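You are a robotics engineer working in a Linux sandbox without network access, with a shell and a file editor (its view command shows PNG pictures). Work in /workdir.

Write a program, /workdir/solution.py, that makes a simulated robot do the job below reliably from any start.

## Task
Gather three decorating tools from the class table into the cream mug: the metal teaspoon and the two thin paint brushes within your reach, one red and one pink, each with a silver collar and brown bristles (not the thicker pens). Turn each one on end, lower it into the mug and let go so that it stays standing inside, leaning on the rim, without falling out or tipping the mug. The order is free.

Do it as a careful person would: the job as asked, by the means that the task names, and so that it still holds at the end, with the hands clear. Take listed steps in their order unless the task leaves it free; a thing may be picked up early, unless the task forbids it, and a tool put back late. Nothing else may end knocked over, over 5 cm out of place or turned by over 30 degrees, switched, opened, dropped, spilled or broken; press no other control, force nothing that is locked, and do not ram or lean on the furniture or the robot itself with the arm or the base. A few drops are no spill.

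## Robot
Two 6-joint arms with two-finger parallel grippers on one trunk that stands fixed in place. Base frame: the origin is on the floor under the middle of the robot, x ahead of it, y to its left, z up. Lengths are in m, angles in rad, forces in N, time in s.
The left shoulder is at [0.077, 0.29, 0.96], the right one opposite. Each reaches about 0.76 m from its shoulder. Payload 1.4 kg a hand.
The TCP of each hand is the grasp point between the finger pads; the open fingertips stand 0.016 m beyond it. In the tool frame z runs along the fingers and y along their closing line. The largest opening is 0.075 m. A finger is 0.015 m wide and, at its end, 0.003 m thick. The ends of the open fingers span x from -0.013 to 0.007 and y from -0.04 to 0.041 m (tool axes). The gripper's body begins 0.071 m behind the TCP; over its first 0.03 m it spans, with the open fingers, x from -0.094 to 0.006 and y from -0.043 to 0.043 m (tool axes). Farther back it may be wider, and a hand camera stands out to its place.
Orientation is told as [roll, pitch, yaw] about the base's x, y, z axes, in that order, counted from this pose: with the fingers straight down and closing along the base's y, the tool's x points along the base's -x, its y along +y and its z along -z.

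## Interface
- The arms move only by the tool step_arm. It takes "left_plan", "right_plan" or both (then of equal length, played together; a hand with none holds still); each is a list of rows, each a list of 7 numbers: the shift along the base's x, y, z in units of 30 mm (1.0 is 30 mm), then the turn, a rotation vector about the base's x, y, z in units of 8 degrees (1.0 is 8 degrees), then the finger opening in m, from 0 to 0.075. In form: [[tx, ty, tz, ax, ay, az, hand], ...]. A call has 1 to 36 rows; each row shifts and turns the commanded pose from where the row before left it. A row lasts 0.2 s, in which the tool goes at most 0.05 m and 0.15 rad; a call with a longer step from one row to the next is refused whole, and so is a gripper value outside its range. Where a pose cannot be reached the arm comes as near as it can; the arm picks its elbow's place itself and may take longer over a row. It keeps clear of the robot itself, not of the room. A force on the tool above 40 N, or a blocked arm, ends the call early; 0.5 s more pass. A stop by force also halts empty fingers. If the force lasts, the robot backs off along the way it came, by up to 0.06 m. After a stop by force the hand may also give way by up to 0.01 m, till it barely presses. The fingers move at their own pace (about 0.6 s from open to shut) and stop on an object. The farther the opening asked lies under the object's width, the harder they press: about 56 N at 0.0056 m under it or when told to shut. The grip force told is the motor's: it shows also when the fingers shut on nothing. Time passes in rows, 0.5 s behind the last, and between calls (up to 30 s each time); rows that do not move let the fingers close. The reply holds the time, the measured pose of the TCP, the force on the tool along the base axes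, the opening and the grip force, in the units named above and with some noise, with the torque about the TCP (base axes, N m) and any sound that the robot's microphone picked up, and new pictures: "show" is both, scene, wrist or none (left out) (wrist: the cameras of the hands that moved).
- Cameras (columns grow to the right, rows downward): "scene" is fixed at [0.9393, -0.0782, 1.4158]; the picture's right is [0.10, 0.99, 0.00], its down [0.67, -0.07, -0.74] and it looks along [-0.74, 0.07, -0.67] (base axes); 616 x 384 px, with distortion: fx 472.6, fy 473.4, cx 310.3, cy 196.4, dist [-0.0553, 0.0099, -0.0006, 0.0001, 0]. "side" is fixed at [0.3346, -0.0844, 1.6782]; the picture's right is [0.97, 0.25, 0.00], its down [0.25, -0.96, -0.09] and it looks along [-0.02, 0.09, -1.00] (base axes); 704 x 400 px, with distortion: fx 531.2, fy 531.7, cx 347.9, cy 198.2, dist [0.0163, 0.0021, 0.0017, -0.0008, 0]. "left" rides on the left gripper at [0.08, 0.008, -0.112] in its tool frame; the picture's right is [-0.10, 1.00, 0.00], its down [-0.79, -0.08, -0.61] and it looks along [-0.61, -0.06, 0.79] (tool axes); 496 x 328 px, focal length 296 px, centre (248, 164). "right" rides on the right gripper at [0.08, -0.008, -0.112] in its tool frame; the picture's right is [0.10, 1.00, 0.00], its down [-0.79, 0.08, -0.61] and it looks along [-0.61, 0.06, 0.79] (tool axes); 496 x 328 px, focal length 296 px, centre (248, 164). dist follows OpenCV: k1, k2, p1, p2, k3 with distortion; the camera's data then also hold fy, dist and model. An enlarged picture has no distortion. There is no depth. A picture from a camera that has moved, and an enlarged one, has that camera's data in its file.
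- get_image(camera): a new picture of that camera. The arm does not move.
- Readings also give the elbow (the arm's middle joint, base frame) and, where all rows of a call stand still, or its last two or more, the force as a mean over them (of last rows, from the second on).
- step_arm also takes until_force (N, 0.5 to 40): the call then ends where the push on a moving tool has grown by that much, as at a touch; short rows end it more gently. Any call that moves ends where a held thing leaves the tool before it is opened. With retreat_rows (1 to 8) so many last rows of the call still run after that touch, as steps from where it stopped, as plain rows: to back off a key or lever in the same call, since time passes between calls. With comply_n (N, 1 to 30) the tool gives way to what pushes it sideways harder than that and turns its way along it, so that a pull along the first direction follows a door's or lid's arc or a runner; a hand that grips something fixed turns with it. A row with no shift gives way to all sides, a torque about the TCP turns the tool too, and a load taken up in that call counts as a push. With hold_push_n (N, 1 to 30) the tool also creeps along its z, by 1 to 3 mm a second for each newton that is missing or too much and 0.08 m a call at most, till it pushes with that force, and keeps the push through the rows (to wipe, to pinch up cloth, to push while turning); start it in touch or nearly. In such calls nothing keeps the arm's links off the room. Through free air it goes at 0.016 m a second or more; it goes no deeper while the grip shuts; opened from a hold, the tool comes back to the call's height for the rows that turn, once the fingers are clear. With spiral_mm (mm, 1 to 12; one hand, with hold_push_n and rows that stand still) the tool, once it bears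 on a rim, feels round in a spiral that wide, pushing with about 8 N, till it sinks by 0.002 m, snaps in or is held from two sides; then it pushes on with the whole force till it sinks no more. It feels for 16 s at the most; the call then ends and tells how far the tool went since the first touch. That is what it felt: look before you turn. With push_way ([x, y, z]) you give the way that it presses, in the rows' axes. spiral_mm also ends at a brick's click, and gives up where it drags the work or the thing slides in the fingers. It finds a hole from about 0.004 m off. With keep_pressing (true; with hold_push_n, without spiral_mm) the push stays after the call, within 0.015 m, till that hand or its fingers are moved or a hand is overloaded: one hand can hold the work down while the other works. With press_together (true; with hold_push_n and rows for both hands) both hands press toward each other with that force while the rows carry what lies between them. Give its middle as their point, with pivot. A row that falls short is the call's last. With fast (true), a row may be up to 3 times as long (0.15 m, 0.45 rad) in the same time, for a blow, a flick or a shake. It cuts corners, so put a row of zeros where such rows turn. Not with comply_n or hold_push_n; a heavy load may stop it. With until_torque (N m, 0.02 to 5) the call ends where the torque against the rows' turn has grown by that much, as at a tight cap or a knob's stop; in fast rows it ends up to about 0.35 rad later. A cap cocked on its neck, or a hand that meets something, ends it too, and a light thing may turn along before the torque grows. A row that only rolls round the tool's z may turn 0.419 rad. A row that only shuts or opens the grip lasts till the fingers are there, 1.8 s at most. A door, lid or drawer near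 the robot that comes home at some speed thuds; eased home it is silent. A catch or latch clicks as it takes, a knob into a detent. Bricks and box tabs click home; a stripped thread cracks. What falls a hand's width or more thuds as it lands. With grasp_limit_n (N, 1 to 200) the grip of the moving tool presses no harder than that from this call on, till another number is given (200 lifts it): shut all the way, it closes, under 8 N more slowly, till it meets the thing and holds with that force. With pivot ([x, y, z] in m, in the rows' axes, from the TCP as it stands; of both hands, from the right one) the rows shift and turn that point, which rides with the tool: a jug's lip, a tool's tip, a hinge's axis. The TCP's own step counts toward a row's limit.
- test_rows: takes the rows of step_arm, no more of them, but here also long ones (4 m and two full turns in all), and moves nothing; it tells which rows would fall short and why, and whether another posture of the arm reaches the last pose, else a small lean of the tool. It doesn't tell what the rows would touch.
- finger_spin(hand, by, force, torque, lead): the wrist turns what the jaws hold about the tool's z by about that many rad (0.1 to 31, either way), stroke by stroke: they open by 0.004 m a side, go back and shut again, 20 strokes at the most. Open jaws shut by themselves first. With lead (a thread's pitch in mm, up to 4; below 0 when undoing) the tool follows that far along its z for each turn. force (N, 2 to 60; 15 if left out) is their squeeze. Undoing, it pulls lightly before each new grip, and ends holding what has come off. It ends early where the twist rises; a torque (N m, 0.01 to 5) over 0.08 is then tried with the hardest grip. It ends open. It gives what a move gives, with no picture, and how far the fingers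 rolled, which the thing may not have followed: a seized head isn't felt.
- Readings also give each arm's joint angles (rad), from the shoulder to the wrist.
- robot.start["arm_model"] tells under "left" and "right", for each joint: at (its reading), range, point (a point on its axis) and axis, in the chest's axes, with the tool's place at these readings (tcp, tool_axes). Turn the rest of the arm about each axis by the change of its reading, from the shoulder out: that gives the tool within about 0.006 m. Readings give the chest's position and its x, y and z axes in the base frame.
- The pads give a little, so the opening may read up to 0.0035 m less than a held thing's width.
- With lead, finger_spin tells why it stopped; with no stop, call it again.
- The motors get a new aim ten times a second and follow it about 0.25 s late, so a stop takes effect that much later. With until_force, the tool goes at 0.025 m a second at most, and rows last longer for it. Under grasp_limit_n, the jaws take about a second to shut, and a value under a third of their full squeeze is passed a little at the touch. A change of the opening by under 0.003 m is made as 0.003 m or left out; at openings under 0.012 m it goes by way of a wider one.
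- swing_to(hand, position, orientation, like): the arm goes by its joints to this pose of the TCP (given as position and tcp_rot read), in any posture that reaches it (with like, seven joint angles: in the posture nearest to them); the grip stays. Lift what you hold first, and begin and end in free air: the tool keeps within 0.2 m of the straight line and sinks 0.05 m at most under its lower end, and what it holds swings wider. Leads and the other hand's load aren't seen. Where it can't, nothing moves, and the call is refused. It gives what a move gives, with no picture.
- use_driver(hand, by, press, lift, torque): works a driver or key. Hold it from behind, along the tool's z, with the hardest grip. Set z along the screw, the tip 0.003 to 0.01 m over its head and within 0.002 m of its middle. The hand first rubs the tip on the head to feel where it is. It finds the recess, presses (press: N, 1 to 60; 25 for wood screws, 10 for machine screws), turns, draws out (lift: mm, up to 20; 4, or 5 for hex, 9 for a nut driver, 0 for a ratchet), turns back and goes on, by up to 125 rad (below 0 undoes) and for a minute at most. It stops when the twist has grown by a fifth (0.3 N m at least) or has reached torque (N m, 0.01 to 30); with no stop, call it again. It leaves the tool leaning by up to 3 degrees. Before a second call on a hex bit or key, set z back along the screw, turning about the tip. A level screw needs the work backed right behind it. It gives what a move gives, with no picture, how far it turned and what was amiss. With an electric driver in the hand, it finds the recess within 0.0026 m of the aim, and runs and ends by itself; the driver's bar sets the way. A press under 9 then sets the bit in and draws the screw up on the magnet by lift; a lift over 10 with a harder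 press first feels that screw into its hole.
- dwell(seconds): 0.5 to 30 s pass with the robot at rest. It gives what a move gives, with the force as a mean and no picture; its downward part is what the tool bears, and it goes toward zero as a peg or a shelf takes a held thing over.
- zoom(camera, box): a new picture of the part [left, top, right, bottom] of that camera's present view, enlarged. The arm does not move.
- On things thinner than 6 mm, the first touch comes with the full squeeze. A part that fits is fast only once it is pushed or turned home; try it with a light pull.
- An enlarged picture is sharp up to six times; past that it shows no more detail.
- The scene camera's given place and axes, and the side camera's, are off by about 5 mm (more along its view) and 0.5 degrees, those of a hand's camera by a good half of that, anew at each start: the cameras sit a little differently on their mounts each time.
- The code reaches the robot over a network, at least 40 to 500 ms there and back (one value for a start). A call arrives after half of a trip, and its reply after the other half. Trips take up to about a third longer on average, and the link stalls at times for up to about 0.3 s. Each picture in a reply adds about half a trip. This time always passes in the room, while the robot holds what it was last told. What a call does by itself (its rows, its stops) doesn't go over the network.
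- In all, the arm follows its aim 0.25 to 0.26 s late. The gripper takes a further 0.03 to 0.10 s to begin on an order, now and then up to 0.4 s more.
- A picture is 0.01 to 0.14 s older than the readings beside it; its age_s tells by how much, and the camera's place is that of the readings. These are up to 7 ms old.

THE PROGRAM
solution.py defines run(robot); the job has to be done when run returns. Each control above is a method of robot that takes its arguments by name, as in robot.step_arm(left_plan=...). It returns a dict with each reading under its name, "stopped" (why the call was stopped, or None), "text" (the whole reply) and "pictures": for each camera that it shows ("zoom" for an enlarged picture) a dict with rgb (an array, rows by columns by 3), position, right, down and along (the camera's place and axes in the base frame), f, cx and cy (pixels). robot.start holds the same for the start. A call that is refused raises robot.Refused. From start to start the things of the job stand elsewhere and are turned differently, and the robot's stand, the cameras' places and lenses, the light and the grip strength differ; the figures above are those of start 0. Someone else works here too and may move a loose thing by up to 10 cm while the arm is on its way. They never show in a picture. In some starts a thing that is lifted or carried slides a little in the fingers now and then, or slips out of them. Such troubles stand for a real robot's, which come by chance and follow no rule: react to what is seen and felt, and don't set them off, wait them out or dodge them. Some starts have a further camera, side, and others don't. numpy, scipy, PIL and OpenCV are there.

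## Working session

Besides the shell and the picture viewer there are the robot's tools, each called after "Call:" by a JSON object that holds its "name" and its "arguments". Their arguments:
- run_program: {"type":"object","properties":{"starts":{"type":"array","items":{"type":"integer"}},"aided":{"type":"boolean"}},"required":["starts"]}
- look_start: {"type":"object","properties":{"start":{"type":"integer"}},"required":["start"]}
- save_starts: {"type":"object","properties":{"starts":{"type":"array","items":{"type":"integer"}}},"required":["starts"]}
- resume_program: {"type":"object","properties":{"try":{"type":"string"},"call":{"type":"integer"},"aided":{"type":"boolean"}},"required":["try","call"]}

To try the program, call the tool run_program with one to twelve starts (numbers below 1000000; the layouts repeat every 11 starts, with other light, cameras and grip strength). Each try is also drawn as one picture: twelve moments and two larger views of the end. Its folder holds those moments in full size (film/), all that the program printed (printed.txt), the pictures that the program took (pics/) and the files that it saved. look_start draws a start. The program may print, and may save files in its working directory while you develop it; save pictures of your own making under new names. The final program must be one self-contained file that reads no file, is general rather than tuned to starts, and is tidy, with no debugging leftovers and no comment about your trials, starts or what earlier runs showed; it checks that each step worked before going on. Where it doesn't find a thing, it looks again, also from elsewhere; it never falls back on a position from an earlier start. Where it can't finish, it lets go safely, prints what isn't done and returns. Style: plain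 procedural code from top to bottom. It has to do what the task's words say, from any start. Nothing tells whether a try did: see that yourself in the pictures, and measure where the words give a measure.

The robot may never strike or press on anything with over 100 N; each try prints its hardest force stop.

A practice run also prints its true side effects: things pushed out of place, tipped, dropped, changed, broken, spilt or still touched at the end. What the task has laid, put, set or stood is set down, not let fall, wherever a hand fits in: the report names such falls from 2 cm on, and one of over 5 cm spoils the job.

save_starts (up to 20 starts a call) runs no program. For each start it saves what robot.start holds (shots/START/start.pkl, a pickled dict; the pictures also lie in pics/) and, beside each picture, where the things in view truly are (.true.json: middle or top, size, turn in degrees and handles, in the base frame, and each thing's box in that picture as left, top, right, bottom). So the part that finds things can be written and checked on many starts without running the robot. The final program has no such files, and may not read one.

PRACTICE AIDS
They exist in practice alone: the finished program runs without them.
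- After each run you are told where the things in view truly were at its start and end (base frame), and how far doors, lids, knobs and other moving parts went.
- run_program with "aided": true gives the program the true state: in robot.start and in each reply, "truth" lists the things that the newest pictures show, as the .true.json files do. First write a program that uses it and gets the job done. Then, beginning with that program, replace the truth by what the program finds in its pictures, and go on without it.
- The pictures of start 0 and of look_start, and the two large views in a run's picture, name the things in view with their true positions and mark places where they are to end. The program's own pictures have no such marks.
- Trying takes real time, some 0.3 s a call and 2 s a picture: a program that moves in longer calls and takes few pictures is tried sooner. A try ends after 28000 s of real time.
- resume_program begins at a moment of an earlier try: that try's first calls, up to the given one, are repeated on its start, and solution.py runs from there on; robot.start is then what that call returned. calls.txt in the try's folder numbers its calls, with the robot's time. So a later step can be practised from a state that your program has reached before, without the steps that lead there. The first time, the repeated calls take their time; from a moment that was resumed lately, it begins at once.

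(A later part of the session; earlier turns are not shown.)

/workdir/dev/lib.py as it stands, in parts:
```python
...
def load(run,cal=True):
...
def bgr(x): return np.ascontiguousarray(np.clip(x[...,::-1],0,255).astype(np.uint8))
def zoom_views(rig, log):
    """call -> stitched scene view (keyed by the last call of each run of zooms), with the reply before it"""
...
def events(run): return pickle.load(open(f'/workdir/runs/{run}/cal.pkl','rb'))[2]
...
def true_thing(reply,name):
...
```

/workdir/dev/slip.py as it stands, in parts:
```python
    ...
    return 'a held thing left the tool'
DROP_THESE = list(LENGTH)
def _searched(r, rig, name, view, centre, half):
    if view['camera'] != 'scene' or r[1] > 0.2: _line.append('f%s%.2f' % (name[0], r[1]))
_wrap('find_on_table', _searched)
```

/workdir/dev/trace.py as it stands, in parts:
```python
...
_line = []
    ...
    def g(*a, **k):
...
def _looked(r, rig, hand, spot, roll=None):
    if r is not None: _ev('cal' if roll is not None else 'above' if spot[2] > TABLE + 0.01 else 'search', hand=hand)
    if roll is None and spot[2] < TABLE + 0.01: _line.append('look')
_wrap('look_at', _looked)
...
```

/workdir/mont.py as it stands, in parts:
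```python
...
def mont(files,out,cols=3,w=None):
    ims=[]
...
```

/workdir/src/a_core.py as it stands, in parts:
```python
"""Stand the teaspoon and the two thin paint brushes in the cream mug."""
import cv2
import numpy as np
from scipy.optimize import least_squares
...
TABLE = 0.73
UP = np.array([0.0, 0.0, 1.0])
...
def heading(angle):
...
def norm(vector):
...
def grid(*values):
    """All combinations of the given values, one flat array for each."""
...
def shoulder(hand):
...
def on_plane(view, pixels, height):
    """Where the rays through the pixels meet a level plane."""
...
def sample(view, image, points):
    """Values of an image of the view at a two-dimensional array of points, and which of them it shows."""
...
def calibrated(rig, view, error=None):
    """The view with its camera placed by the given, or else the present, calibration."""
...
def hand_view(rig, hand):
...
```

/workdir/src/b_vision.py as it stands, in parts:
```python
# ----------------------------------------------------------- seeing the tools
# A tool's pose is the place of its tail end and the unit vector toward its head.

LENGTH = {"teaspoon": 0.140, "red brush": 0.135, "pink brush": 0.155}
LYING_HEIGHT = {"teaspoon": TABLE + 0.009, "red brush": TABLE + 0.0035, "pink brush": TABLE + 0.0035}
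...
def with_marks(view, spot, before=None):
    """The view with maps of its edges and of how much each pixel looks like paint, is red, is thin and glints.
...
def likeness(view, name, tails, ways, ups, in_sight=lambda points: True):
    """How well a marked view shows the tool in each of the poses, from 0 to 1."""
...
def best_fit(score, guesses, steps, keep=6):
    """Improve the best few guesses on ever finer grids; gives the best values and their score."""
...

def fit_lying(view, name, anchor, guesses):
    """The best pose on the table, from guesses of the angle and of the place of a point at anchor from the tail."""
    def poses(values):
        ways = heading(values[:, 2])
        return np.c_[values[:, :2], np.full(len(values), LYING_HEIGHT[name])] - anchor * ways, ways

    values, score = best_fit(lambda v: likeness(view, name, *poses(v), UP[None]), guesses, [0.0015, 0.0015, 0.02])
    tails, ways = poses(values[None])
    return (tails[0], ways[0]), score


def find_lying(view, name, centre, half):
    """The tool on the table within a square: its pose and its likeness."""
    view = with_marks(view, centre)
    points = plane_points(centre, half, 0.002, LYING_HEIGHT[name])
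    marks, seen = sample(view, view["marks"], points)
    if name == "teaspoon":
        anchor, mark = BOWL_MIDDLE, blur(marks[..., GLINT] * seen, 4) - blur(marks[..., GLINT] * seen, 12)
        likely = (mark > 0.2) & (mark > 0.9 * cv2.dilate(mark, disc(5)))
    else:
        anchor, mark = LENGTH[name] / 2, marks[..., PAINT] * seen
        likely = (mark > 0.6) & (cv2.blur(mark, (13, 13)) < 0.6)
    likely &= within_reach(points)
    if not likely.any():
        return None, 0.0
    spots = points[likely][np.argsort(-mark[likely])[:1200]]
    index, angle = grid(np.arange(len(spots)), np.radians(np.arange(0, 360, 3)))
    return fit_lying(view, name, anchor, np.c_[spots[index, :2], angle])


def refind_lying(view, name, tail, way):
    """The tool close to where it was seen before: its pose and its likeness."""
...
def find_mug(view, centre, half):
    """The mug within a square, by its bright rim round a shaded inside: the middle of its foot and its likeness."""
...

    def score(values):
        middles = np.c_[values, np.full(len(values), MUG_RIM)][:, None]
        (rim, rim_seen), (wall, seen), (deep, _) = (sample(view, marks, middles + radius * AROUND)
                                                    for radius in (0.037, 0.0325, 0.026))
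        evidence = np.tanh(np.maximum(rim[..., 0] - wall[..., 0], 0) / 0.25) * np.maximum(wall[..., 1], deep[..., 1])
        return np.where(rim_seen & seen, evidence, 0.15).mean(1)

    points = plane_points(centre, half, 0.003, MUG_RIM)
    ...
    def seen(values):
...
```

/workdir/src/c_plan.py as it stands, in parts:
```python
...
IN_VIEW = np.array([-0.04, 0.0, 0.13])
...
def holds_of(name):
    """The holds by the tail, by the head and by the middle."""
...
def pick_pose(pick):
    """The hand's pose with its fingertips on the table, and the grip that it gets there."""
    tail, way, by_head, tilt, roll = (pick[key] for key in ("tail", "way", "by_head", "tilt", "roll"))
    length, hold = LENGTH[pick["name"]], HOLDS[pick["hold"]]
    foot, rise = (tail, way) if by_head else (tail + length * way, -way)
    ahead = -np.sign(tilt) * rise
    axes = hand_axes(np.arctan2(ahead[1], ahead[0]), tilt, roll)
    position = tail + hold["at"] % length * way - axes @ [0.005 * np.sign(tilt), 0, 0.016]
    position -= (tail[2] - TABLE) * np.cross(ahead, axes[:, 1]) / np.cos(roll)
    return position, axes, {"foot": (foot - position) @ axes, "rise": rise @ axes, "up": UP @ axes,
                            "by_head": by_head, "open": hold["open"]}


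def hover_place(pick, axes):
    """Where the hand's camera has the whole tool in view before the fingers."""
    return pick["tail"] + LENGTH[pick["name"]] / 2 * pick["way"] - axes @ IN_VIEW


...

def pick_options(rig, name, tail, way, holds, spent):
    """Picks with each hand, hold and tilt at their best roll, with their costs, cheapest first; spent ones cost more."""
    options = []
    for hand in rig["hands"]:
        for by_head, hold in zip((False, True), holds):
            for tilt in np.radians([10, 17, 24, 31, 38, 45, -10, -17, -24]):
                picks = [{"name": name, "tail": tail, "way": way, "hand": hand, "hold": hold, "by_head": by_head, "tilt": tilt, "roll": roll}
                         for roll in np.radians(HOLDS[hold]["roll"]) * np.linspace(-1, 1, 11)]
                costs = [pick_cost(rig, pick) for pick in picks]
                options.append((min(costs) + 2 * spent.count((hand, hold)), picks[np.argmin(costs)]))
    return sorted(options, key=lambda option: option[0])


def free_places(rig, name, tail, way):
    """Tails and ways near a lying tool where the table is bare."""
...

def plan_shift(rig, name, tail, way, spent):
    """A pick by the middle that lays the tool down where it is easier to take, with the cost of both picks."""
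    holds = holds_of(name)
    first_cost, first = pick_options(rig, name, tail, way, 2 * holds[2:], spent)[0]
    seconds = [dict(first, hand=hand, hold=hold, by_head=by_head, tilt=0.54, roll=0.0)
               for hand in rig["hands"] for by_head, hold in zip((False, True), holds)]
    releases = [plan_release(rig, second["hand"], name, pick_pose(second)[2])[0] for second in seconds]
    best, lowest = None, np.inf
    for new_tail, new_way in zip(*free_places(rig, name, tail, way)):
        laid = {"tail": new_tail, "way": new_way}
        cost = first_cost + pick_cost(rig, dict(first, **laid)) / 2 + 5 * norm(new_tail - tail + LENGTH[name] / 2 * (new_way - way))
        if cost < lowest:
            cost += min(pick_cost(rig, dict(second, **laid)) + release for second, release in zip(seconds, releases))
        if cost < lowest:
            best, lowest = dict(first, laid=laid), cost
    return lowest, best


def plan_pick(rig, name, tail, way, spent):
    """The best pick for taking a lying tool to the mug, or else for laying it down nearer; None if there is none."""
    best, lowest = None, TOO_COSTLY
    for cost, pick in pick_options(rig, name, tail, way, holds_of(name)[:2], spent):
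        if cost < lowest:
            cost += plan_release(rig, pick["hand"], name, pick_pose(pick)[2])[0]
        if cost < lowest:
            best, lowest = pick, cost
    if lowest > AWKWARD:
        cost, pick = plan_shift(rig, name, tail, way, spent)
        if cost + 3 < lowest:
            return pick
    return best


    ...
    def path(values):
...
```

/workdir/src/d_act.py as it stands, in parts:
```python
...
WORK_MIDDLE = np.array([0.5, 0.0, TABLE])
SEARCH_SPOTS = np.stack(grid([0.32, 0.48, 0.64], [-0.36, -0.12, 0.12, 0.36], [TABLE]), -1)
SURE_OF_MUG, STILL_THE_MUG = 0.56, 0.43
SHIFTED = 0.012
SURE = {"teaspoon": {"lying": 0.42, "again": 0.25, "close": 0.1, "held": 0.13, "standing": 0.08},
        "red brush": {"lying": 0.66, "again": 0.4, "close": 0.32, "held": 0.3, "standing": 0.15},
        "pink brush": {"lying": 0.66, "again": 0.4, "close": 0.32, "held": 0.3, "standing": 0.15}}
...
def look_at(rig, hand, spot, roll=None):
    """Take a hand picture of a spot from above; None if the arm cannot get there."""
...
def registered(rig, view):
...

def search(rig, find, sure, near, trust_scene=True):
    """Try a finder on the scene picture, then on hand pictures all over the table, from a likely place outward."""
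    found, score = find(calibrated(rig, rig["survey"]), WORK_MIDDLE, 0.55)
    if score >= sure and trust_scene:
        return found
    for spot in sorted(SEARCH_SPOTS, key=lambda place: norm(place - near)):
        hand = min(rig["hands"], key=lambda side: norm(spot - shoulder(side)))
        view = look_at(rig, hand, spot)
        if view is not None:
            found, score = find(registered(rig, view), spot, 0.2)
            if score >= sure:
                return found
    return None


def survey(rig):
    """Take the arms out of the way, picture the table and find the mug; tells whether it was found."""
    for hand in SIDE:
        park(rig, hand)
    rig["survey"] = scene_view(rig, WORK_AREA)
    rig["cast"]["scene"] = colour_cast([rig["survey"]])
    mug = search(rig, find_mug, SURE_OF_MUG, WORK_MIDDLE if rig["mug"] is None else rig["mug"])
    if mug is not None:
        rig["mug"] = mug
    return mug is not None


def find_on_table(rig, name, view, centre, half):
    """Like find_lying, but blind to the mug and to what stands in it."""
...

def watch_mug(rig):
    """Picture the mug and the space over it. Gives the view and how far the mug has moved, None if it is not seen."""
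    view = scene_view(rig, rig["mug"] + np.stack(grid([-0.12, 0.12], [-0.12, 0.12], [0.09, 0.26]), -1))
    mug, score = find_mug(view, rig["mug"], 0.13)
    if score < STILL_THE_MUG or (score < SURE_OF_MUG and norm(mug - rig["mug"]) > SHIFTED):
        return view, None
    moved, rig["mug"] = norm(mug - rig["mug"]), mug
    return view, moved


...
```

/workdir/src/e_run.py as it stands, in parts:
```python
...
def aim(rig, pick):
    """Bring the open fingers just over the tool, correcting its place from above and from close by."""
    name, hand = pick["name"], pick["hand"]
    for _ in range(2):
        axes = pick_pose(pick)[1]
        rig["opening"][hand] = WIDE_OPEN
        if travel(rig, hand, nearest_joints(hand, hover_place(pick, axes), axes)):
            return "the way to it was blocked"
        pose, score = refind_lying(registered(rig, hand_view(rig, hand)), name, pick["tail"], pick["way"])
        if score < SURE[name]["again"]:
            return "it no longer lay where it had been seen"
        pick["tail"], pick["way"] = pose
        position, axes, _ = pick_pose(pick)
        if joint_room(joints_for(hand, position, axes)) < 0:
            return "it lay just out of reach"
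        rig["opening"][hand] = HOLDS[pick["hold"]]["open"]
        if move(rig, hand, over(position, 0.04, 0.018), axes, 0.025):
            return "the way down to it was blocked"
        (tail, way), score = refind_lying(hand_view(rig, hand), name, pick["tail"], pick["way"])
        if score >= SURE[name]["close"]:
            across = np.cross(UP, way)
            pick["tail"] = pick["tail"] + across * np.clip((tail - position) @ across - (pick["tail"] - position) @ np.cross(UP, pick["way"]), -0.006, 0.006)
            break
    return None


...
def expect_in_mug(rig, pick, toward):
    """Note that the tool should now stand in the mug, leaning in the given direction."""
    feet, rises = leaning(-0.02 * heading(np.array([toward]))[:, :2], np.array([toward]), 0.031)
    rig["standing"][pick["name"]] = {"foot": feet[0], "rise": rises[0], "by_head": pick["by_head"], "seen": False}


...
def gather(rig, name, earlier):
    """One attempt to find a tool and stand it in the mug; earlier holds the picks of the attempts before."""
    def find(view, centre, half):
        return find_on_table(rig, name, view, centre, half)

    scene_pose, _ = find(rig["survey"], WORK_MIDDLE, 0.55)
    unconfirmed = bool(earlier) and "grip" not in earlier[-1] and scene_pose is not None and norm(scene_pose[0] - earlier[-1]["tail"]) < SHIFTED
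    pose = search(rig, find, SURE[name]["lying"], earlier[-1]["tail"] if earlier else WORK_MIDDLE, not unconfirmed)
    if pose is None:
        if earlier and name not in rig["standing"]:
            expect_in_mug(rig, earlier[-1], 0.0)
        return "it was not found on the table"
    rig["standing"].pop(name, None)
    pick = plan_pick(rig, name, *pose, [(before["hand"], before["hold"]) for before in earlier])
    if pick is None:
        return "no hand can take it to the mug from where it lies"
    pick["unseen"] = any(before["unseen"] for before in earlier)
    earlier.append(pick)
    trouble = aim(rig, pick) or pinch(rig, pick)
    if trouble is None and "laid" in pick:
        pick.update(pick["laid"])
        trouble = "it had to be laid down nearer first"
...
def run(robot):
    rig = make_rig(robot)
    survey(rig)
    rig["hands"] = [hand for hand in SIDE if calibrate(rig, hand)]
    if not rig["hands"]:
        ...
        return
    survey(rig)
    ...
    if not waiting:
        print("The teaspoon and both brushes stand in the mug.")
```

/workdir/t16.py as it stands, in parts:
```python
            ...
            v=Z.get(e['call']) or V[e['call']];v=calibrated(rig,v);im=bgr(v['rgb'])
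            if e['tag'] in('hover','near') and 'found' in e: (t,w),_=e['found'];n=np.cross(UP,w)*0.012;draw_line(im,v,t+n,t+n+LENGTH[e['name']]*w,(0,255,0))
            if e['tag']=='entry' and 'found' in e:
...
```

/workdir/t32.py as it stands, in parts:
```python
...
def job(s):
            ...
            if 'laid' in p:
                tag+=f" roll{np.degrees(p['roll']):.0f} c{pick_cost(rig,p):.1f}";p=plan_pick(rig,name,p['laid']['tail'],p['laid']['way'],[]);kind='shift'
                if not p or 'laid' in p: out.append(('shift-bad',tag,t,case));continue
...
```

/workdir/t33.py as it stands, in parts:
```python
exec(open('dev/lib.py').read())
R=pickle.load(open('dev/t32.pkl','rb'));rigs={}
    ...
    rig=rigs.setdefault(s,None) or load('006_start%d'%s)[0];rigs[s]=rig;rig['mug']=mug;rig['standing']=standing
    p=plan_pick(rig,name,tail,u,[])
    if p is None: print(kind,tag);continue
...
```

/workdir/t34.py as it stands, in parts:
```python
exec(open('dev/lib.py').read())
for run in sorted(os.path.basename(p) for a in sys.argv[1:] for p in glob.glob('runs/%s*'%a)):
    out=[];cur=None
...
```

View /workdir/v/m.png

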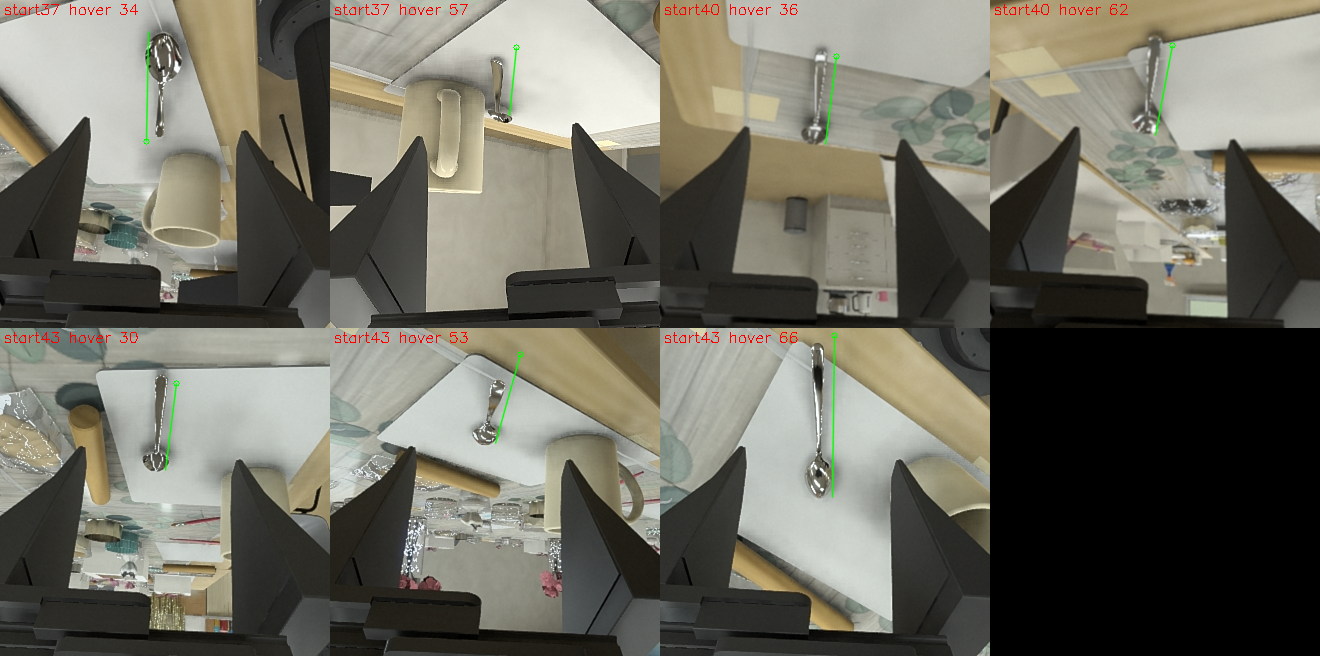

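```bash
cd /workdir && python3 - <<'EOF'
p='src/b_vision.py';s=open(p).read()
old=s[s.index('def fit_lying'):s.index('def find_lying')]
new='''def fit_lying(view, name, anchor, guesses):
    """The best pose on the table, either side up, from guesses of the angle and of a point at anchor from the tail."""
    def poses(values):
        ways = heading(values[:, 2])
        return np.c_[values[:, :2], np.full(len(values), LYING_HEIGHT[name])] - anchor * ways, ways, values[:, 3:] * UP

    index, face = grid(np.arange(len(guesses)), [1, -1] if name == "teaspoon" else [1])
    values, score = best_fit(lambda v: likeness(view, name, *poses(v)), np.c_[guesses[index], face], [0.0015, 0.0015, 0.02, 0])
    return {key: vectors[0] for key, vectors in zip(("tail", "way", "up"), poses(values[None]))}, score


'''
s=s.replace(old,new)
s=s.replace("# A tool's pose is the place of its tail end and the unit vector toward its head.","# A tool's pose is the place of its tail end, the way from there to its head, and where its hollow side faces (\"up\").")
open(p,'w').write(s)
p='src/c_plan.py';s=open(p).read()
s=s.replace('''"up": UP @ axes,''','''"up": pick["up"] @ axes,''')
s=s.replace('def pick_options(rig, name, tail, way, holds, spent):','def pick_options(rig, name, pose, holds, spent):')
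s=s.replace('''[{"name": name, "tail": tail, "way": way, "hand": hand, "hold": hold, "by_head": by_head, "tilt": tilt, "roll": roll}''','''[dict(pose, name=name, hand=hand, hold=hold, by_head=by_head, tilt=tilt, roll=roll)''')
s=s.replace('def plan_shift(rig, name, tail, way, spent):','def plan_shift(rig, name, pose, spent):')
s=s.replace('''    holds = holds_of(name)
    first_cost, first = pick_options(rig, name, tail, way, 2 * holds[2:], spent)[0]''','''    holds, tail, way = holds_of(name), pose["tail"], pose["way"]
    first_cost, first = pick_options(rig, name, pose, 2 * holds[2:], spent)[0]''')
s=s.replace('def plan_pick(rig, name, tail, way, spent):','def plan_pick(rig, name, pose, spent):')
s=s.replace('pick_options(rig, name, tail, way, holds_of(name)[:2], spent)','pick_options(rig, name, pose, holds_of(name)[:2], spent)')
s=s.replace('plan_shift(rig, name, tail, way, spent)\n','plan_shift(rig, name, pose, spent)\n')
open(p,'w').write(s)
p='src/e_run.py';s=open(p).read()
s=s.replace('''        pick["tail"], pick["way"] = pose
''','''        pick.update(pose)
''')
s=s.replace('''        (tail, way), score = refind_lying(hand_view(rig, hand), name, pick["tail"], pick["way"])
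        if score >= SURE[name]["close"]:
            across = np.cross(UP, way)
            pick["tail"] = pick["tail"] + across * np.clip((tail - position) @ across - (pick["tail"] - position) @ np.cross(UP, pick["way"]), -0.006, 0.006)
''','''        close, score = refind_lying(hand_view(rig, hand), name, pick["tail"], pick["way"])
        if score >= SURE[name]["close"]:
            before, now = ((seen["tail"] - position) @ np.cross(UP, seen["way"]) for seen in (pose, close))
            pick["tail"] = pose["tail"] + np.clip(now - before, -0.006, 0.006) * np.cross(UP, pose["way"])
''')
s=s.replace('plan_pick(rig, name, *pose, [','plan_pick(rig, name, pose, [')
old=s[s.index('    def find(view, centre, half):'):s.index('    if pose is None:\n        if earlier')]
s=s.replace(old,'''    pose = locate(rig, name, earlier[-1] if earlier else None)
''')
open(p,'w').write(s)
p='src/d_act.py';s=open(p).read()
old=s[s.index('def search('):s.index('def survey(')]
new='''def search(rig, find, sure, near):
    """Try a finder on hand pictures all over the table, from a likely place outward."""
    for spot in sorted(SEARCH_SPOTS, key=lambda place: norm(place - near)):
        hand = min(rig["hands"], key=lambda side: norm(spot - shoulder(side)))
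        view = look_at(rig, hand, spot)
        if view is not None:
            found, score = find(registered(rig, view), spot, 0.2)
            if score >= sure:
                return found
    return None


'''
s=s.replace(old,new)
s=s.replace('''    mug = search(rig, find_mug, SURE_OF_MUG, WORK_MIDDLE if rig["mug"] is None else rig["mug"])
''','''    mug, score = find_mug(rig["survey"], WORK_MIDDLE, 0.55)
    if score < SURE_OF_MUG:
        mug = search(rig, find_mug, SURE_OF_MUG, WORK_MIDDLE if rig["mug"] is None else rig["mug"])
''')
s=s.replace('''def watch_mug(rig):''','''def locate(rig, name, last_pick):
    """A lying tool's pose, or None. The hands look too if the scene camera shows it nowhere, or where it was missed."""
    pose, score = find_on_table(rig, name, rig["survey"], WORK_MIDDLE, 0.55)
    if score < SURE[name]["lying"]:
        pose = None
    elif last_pick is None or "grip" in last_pick or norm(pose["tail"] - last_pick["tail"]) > SHIFTED:
        return pose
    near = WORK_MIDDLE if last_pick is None else last_pick["tail"]
    return search(rig, partial(find_on_table, rig, name), SURE[name]["lying"], near) or pose


def watch_mug(rig):''')
s=s.replace('"teaspoon": {"lying": 0.42, "again": 0.25,','"teaspoon": {"lying": 0.42, "again": 0.2,')
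open(p,'w').write(s)
p='src/a_core.py';s=open(p).read()
s=s.replace('''import cv2
''','''from functools import partial

import cv2
''',1)
open(p,'w').write(s)
p='t16.py';s=open(p).read()
s=s.replace("(t,w),_=e['found'];","f=e['found'][0];t,w=(f['tail'],f['way']) if isinstance(f,dict) else f;")
open(p,'w').write(s)
for p in('t32.py','t33.py','t27.py'):
    s=open(p).read()
    s=s.replace("plan_pick(rig,name,tail,u,[])","plan_pick(rig,name,dict(tail=tail,way=u,up=UP),[])").replace("plan_pick(rig,name,p['laid']['tail'],p['laid']['way'],[])","plan_pick(rig,name,dict(p['laid'],up=UP),[])")
    open(p,'w').write(s)
EOF
cat > t35.py <<'EOF'
# bench of the lying detectors on logged runs with truth: true scores, face, and best false scores
exec(open('dev/lib.py').read())
NAME=sys.argv[1]
def job(run):
    rig,views,log=load(run);Z=zoom_views(rig,log);V={v['call']:v for v in views if not v['zoom']};res=[];last=None;done=set()
    for e in events(run):
        v=Z.get(e['call']) or V.get(e['call']);tag=e['tag']
        if v is None or tag not in('scene','hover','near','search') or (tag in('hover','near') and e['name']!=NAME) or e['call'] in done: continue
        done.add(e['call'])
        rig['error']=e['error'];v=calibrated(rig,v);rig['mug']=e['mug'];rig['standing']=e['standing']
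        t=true_thing(log[e['call']][2],NAME)
        if t is None and tag=='scene': t=next((x for x in (true_thing(log[c][2],NAME) for c in range(e['call'],e['call']-12,-1) if log[c][0]=='zoom') if x),None)
        lying=t is not None and 0.72<t['centre'][2]<0.755
        t0=time.time()
        if tag in('hover','near'): p,s=refind_lying(v,NAME,e['tail'],e['way'])
        elif tag=='scene': p,s=find_on_table(rig,NAME,v,WORK_MIDDLE,0.55)
        else: p,s=find_on_table(rig,NAME,v,on_plane(v,[v['cx'],v['cy']-60],TABLE),0.2)
        ok=False;d=None
        if lying and p:
            d=(p['tail']+LENGTH[NAME]/2*p['way']-t['centre'])[:2];ok=norm(d)<0.03 and p['way']@heading(np.radians(t['yaw']))>0.97
        im=None
        if p:
            a,h=np.meshgrid(np.arange(-0.03,0.18,0.00065),np.arange(-0.035,0.035,0.00065))
            im=bgr(sample(v,v['rgb'],p['tail']+a[...,None]*p['way']+h[...,None]*np.cross(UP,p['way']))[0]);cv2.putText(im,'%s %s %d %.2f'%(run,tag,e['call'],s),(3,12),0,0.45,(0,0,255),1)
        res.append(dict(run=run,call=e['call'],tag=tag,s=s,ok=ok,lying=lying,face=p and p['up'][2],tilt=t and t['tilt'],d=d,im=im,t=time.time()-t0))
    return res
from multiprocessing import Pool
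cv2.setNumThreads(1)
runs=sorted(os.path.basename(p) for a in sys.argv[2:] for p in glob.glob('runs/%s*'%a))
R=sum(Pool(2).map(job,runs,1),[]);pickle.dump(R,open('dev/t35.pkl','wb'))
for tag in('scene','hover','near','search'):
    r=[x for x in R if x['tag']==tag]
    if not r: continue
    print(tag,len(r),'t%.1f'%max(x['t'] for x in r),'true',np.sort([x['s'] for x in r if x['ok']])[:10].round(2),'false',np.sort([x['s'] for x in r if not x['ok']])[::-1][:8].round(2))
    if NAME=='teaspoon': print('   wrong face',[(x['run'][4:],x['call'],x['tilt'],round(x['s'],2)) for x in r if x['ok'] and (x['face']<0)!=(x['tilt']>90)])
    if tag=='scene': print('   missed',[(x['run'],x['call'],round(x['s'],2)) for x in r if x['lying'] and not x['ok']])
F=sorted([x for x in R if not x['ok'] and x['im'] is not None and x['tag'] in('scene','search')],key=lambda x:-x['s'])[:8]
T=sorted([x for x in R if x['ok'] and x['tag'] in('scene','search')],key=lambda x:x['s'])[:8]
mont([x['im'] for x in F+T],'v/m.png',4)
EOF
time python3 t35.py teaspoon 010 012 013 014
```

```text
scene 143 t5.7 true [0.46 0.46 0.48 0.48 0.49 0.5  0.51 0.51 0.51 0.52] false [0.33 0.32 0.32 0.31 0.31 0.3  0.3  0.3 ]
   wrong face [('start31', 66, 13, np.float64(0.56)), ('start43', 51, 176, np.float64(0.63)), ('start43', 60, 176, np.float64(0.63))]
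   missed [('012_start20', 62, np.float64(0.33))]
hover 35 t0.2 true [0.32 0.32 0.33 0.4  0.41 0.44 0.44 0.47 0.47 0.47] false [0.02 0.02]
   wrong face [('start20', 53, 0, np.float64(0.59)), ('start22', 36, 0, np.float64(0.49)), ('start20', 70, 13, np.float64(0.33)), ('start37', 57, 18, np.float64(0.32)), ('start40', 62, 5, np.float64(0.32))]
near 31 t0.2 true [0.18 0.21 0.22 0.34 0.34 0.37 0.37 0.39 0.39 0.4 ] false [0.11 0.08]
   wrong face [('start20', 80, 18, np.float64(0.39)), ('start20', 200, 13, np.float64(0.45)), ('start22', 39, 0, np.float64(0.47)), ('start24', 45, 0, np.float64(0.18)), ('start30', 39, 0, np.float64(0.34)), ('start33', 33, 0, np.float64(0.48)), ('start40', 65, 5, np.float64(0.37))]
search 77 t1.0 true [0.18 0.24 0.24 0.25 0.25 0.25 0.25 0.27 0.31 0.31] false [0.28 0.22 0.22 0.22 0.19 0.17 0.17 0.17]
   wrong face [('start37', 247, 18, np.float64(0.25)), ('start37', 286, 18, np.float64(0.25)), ('start37', 315, 18, np.float64(0.32)), ('start37', 325, 18, np.float64(0.24))]
real	4m8.309s
user	7m56.637s
sys	0m8.355s
```

View /workdir/v/m.png

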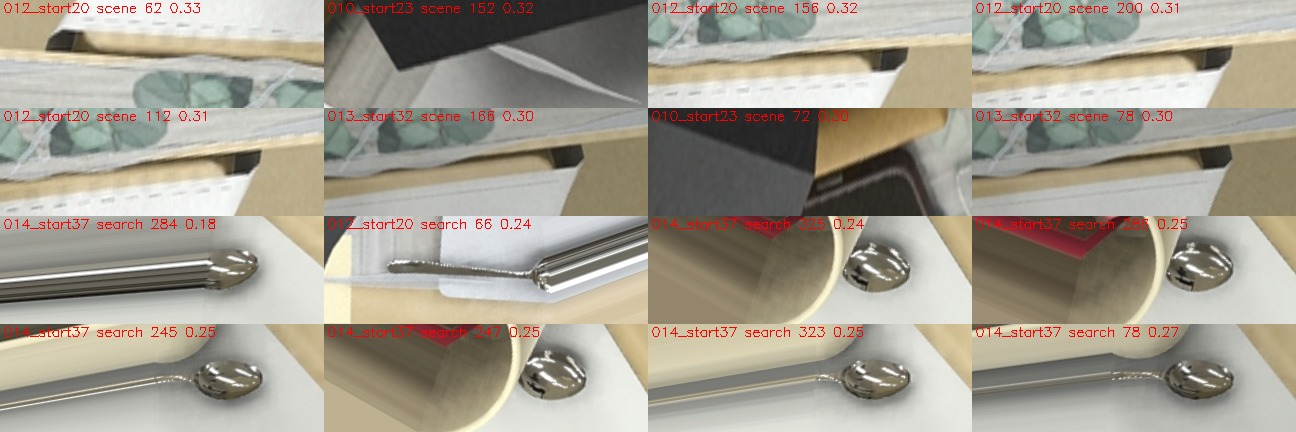

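```bash
cd /workdir && cat > t36.py <<'EOF'
exec(open('dev/lib.py').read())
def job(run):
    rig,views,log=load(run);V={v['call']:v for v in views if not v['zoom']};res=[];name='teaspoon'
    for e in events(run):
        if e['tag']!='hover' or e['name']!=name: continue
        rig['error']=e['error'];v=calibrated(rig,V[e['call']]);t=true_thing(log[e['call']][2],name)
        if t is None: continue
        tail,way=e['tail'],e['way'];v=with_marks(v,tail+0.07*way);r=[]
        along, aside, angle = grid(np.linspace(-0.018, 0.018, 13), np.linspace(-0.012, 0.012, 13), np.linspace(-0.1, 0.1, 7))
        m = tail + (0.07 + along[:, None]) * way + aside[:, None] * np.cross(UP, way);g=np.c_[m[:, :2], np.arctan2(way[1], way[0]) + angle]
        for face in(1,-1):
            def poses(x): w=heading(x[:,2]);return np.c_[x[:,:2],np.full(len(x),LYING_HEIGHT[name])]-0.07*w,w,face*UP[None]
            x,s=best_fit(lambda x:likeness(v,name,*poses(x)),g,[0.0015,0.0015,0.02]);r+=[s,1000*(np.r_[x[:2],0]-m.mean(0))@way]
        if r[0]>0.1: res.append('%s t%d %.2f/%+.0f %.2f/%+.0f'%(run[9:],t['tilt'],*r))
    return res
from multiprocessing import Pool
cv2.setNumThreads(1)
R=sum(Pool(2).map(job,sorted(os.path.basename(p) for p in glob.glob('runs/01[0234]*')),1),[])
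for i in range(0,len(R),4): print(' | '.join(R[i:i+4]))
EOF
python3 t36.py
```

```text
20 t0 0.56/-18 0.55/-23 | 20 t0 0.59/-14 0.59/-14 | 20 t18 0.40/+3 0.31/-9 | 20 t13 0.47/+5 0.45/+10
21 t0 0.70/+4 0.60/+3 | 22 t0 0.44/+2 0.49/+5 | 23 t0 0.66/-14 0.57/-12 | 20 t0 0.49/-9 0.39/-11
20 t13 0.33/+10 0.33/+11 | 24 t0 0.67/-2 0.61/-3 | 25 t0 0.57/-6 0.41/-7 | 25 t5 0.58/-9 0.41/-8
26 t0 0.47/-2 0.35/-5 | 27 t0 0.66/-5 0.43/-6 | 28 t0 0.68/+2 0.63/-1 | 29 t1 0.44/+1 0.38/+5
30 t0 0.51/+8 0.47/+16 | 31 t0 0.41/-3 0.34/-6 | 31 t13 0.47/-7 0.34/-9 | 32 t0 0.64/+10 0.54/+12
33 t0 0.56/+0 0.53/-1 | 34 t0 0.80/+6 0.62/+6 | 35 t0 0.65/-2 0.61/-2 | 35 t0 0.68/-5 0.47/-6
36 t0 0.48/-8 0.38/-9 | 37 t0 0.47/+1 0.34/-1 | 37 t18 0.24/-24 0.32/-24 | 39 t0 0.74/-0 0.67/+0
40 t1 0.44/+3 0.38/+5 | 40 t5 0.28/+3 0.32/+5 | 43 t0 0.65/+8 0.52/+9 | 43 t176 0.22/-24 0.49/-18
43 t176 0.45/-3 0.47/-3
```

```bash
cd /workdir && cat > t37.py <<'EOF'
exec(open('dev/lib.py').read())
D=[]
for run in sorted(os.path.basename(p) for p in glob.glob('runs/01[0234]*')):
    for e in events(run):
        if e['tag']=='hover': h=e;first=True
        if e['tag']!='entry' or not first: continue
        first=False;g,s=e['found'];g0=e['grip'];L=LENGTH[e['name']]-0.02
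        if s<0.25: continue
        d=(g['foot']+L*g['rise'])-(g0['foot']+L*g0['rise']);f=h['found'][0];t,w=(f['tail'],f['way']) if isinstance(f,dict) else f
        x=1000*(t-h['tail'])@w*(1 if g0['by_head'] else -1)
        tilt=np.degrees(np.arcsin(-g0['rise'][2]))
        D.append((x,1000*d@g0['rise'],tilt,e['name']=='teaspoon',g0['rise'][0]))
D=np.array(D)
for lo,hi in((-60,0),(0,20),(20,27),(27,50)):
    tl=D[:,2]*np.sign(D[:,4]);m=(tl>lo)&(tl<=hi);x,y=D[m,0],D[m,1]
    print(lo,hi,m.sum(),'hover corr mean %.1f sd %.1f; held shift mean %.1f sd %.1f; slope %.2f'%(x.mean(),x.std(),y.mean(),y.std(),np.polyfit(x,y,1)[0]))
EOF
python3 t37.py
```

```text
-60 0 12 hover corr mean 1.8 sd 1.3; held shift mean -7.7 sd 3.9; slope -1.07
0 20 10 hover corr mean -1.1 sd 1.7; held shift mean -2.6 sd 5.1; slope -0.98
20 27 22 hover corr mean -4.5 sd 3.7; held shift mean 0.4 sd 4.9; slope -0.44
27 50 15 hover corr mean -3.8 sd 3.3; held shift mean -0.2 sd 3.8; slope -0.60
```

```bash
cd /workdir && python3 - <<'EOF'
p='src/b_vision.py';s=open(p).read()
s=s.replace('''    index, face = grid(np.arange(len(guesses)), [1, -1] if name == "teaspoon" else [1])
    values, score = best_fit(lambda v: likeness(view, name, *poses(v)), np.c_[guesses[index], face], [0.0015, 0.0015, 0.02, 0])
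    return {key: vectors[0] for key, vectors in zip(("tail", "way", "up"), poses(values[None]))}, score
''','''    def score(values):
        return likeness(view, name, *poses(values)) * np.where(values[:, 3] > 0, 1, 0.88)

    index, face = grid(np.arange(len(guesses)), [1, -1] if name == "teaspoon" else [1])
    values, best = best_fit(score, np.c_[guesses[index], face], [0.0015, 0.0015, 0.02, 0])
    return {key: vectors[0] for key, vectors in zip(("tail", "way", "up"), poses(values[None]))}, best
''')
s=s.replace('''def fit_lying(''','''def middle_of(name, pose):
    return pose["tail"] + LENGTH[name] / 2 * pose["way"]


def fit_lying(''')
open(p,'w').write(s)
p='src/c_plan.py';s=open(p).read()
s=s.replace('''pick["tail"] + LENGTH[pick["name"]] / 2 * pick["way"] - axes @ IN_VIEW''','''middle_of(pick["name"], pick) - axes @ IN_VIEW''')
s=s.replace('''5 * norm(new_tail - tail + LENGTH[name] / 2 * (new_way - way))''','''5 * norm(middle_of(name, laid) - middle_of(name, pose))''')
s=s.replace('''    holds, tail, way = holds_of(name), pose["tail"], pose["way"]
''','''    holds = holds_of(name)
''')
s=s.replace('''    for new_tail, new_way in zip(*free_places(rig, name, tail, way)):
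        laid = {"tail": new_tail, "way": new_way}
''','''    for tail, way in zip(*free_places(rig, name, pose["tail"], pose["way"])):
        laid = {"tail": tail, "way": way}
''')
open(p,'w').write(s)
p='src/d_act.py';s=open(p).read()
old=s[s.index('def search('):s.index('def survey(')]
new='''def search(rig, find, sure, near, place_of):
    """Try a finder on hand pictures all over the table, from a likely place outward; a glimpse gets a second look."""
    for spot in sorted(SEARCH_SPOTS, key=lambda place: norm(place - near)):
        for _ in range(2):
            view = look_at(rig, min(rig["hands"], key=lambda hand: norm(spot - shoulder(hand))), spot)
            found, score = (None, 0) if view is None else find(registered(rig, view), spot, 0.2)
            if score >= sure:
                return found
            if score < sure / 2:
                break
            spot = place_of(found)
    return None


'''
s=s.replace(old,new)
s=s.replace('''WORK_MIDDLE if rig["mug"] is None else rig["mug"])''','''WORK_MIDDLE if rig["mug"] is None else rig["mug"], np.array)''')
s=s.replace('''SURE[name]["lying"], near) or pose''','''SURE[name]["lying"], near, partial(middle_of, name)) or pose''')
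s=s.replace('"teaspoon": {"lying": 0.42,','"teaspoon": {"lying": 0.39,')
open(p,'w').write(s)
p='src/e_run.py';s=open(p).read()
s=s.replace('''        pick.update(pose)
''','''        # The slanting view tells the place along the tool less well than the place across it.
        pick.update(pose, tail=pose["tail"] + (pick["tail"] - pose["tail"]) @ pose["way"] / 2 * pose["way"])
''')
s=s.replace('''pick["tail"] = pose["tail"] + np.clip(now - before''','''pick["tail"] = pick["tail"] + np.clip(now - before''')
open(p,'w').write(s)
p='dev/slip.py';s=open(p).read()
s=s.replace("    if view['camera'] != 'scene' or r[1] > 0.2: _line.append('f%s%.2f' % (name[0], r[1]))","    if r[1] > SURE[name]['lying'] / 2: _line.append('%s%.2f' % ('S' if view['camera'] == 'scene' else 'W', r[1]))")
s=s.replace("DROP_THESE = list(LENGTH)","DROP_THESE = ['teaspoon']")
open(p,'w').write(s)
p='dev/trace.py';s=open(p).read()
s=s.replace("_line.append('look')","_line.append('.')")
open(p,'w').write(s)
EOF
python3 build.py dev/trace.py dev/slip.py
```

```text
1431 lines
```

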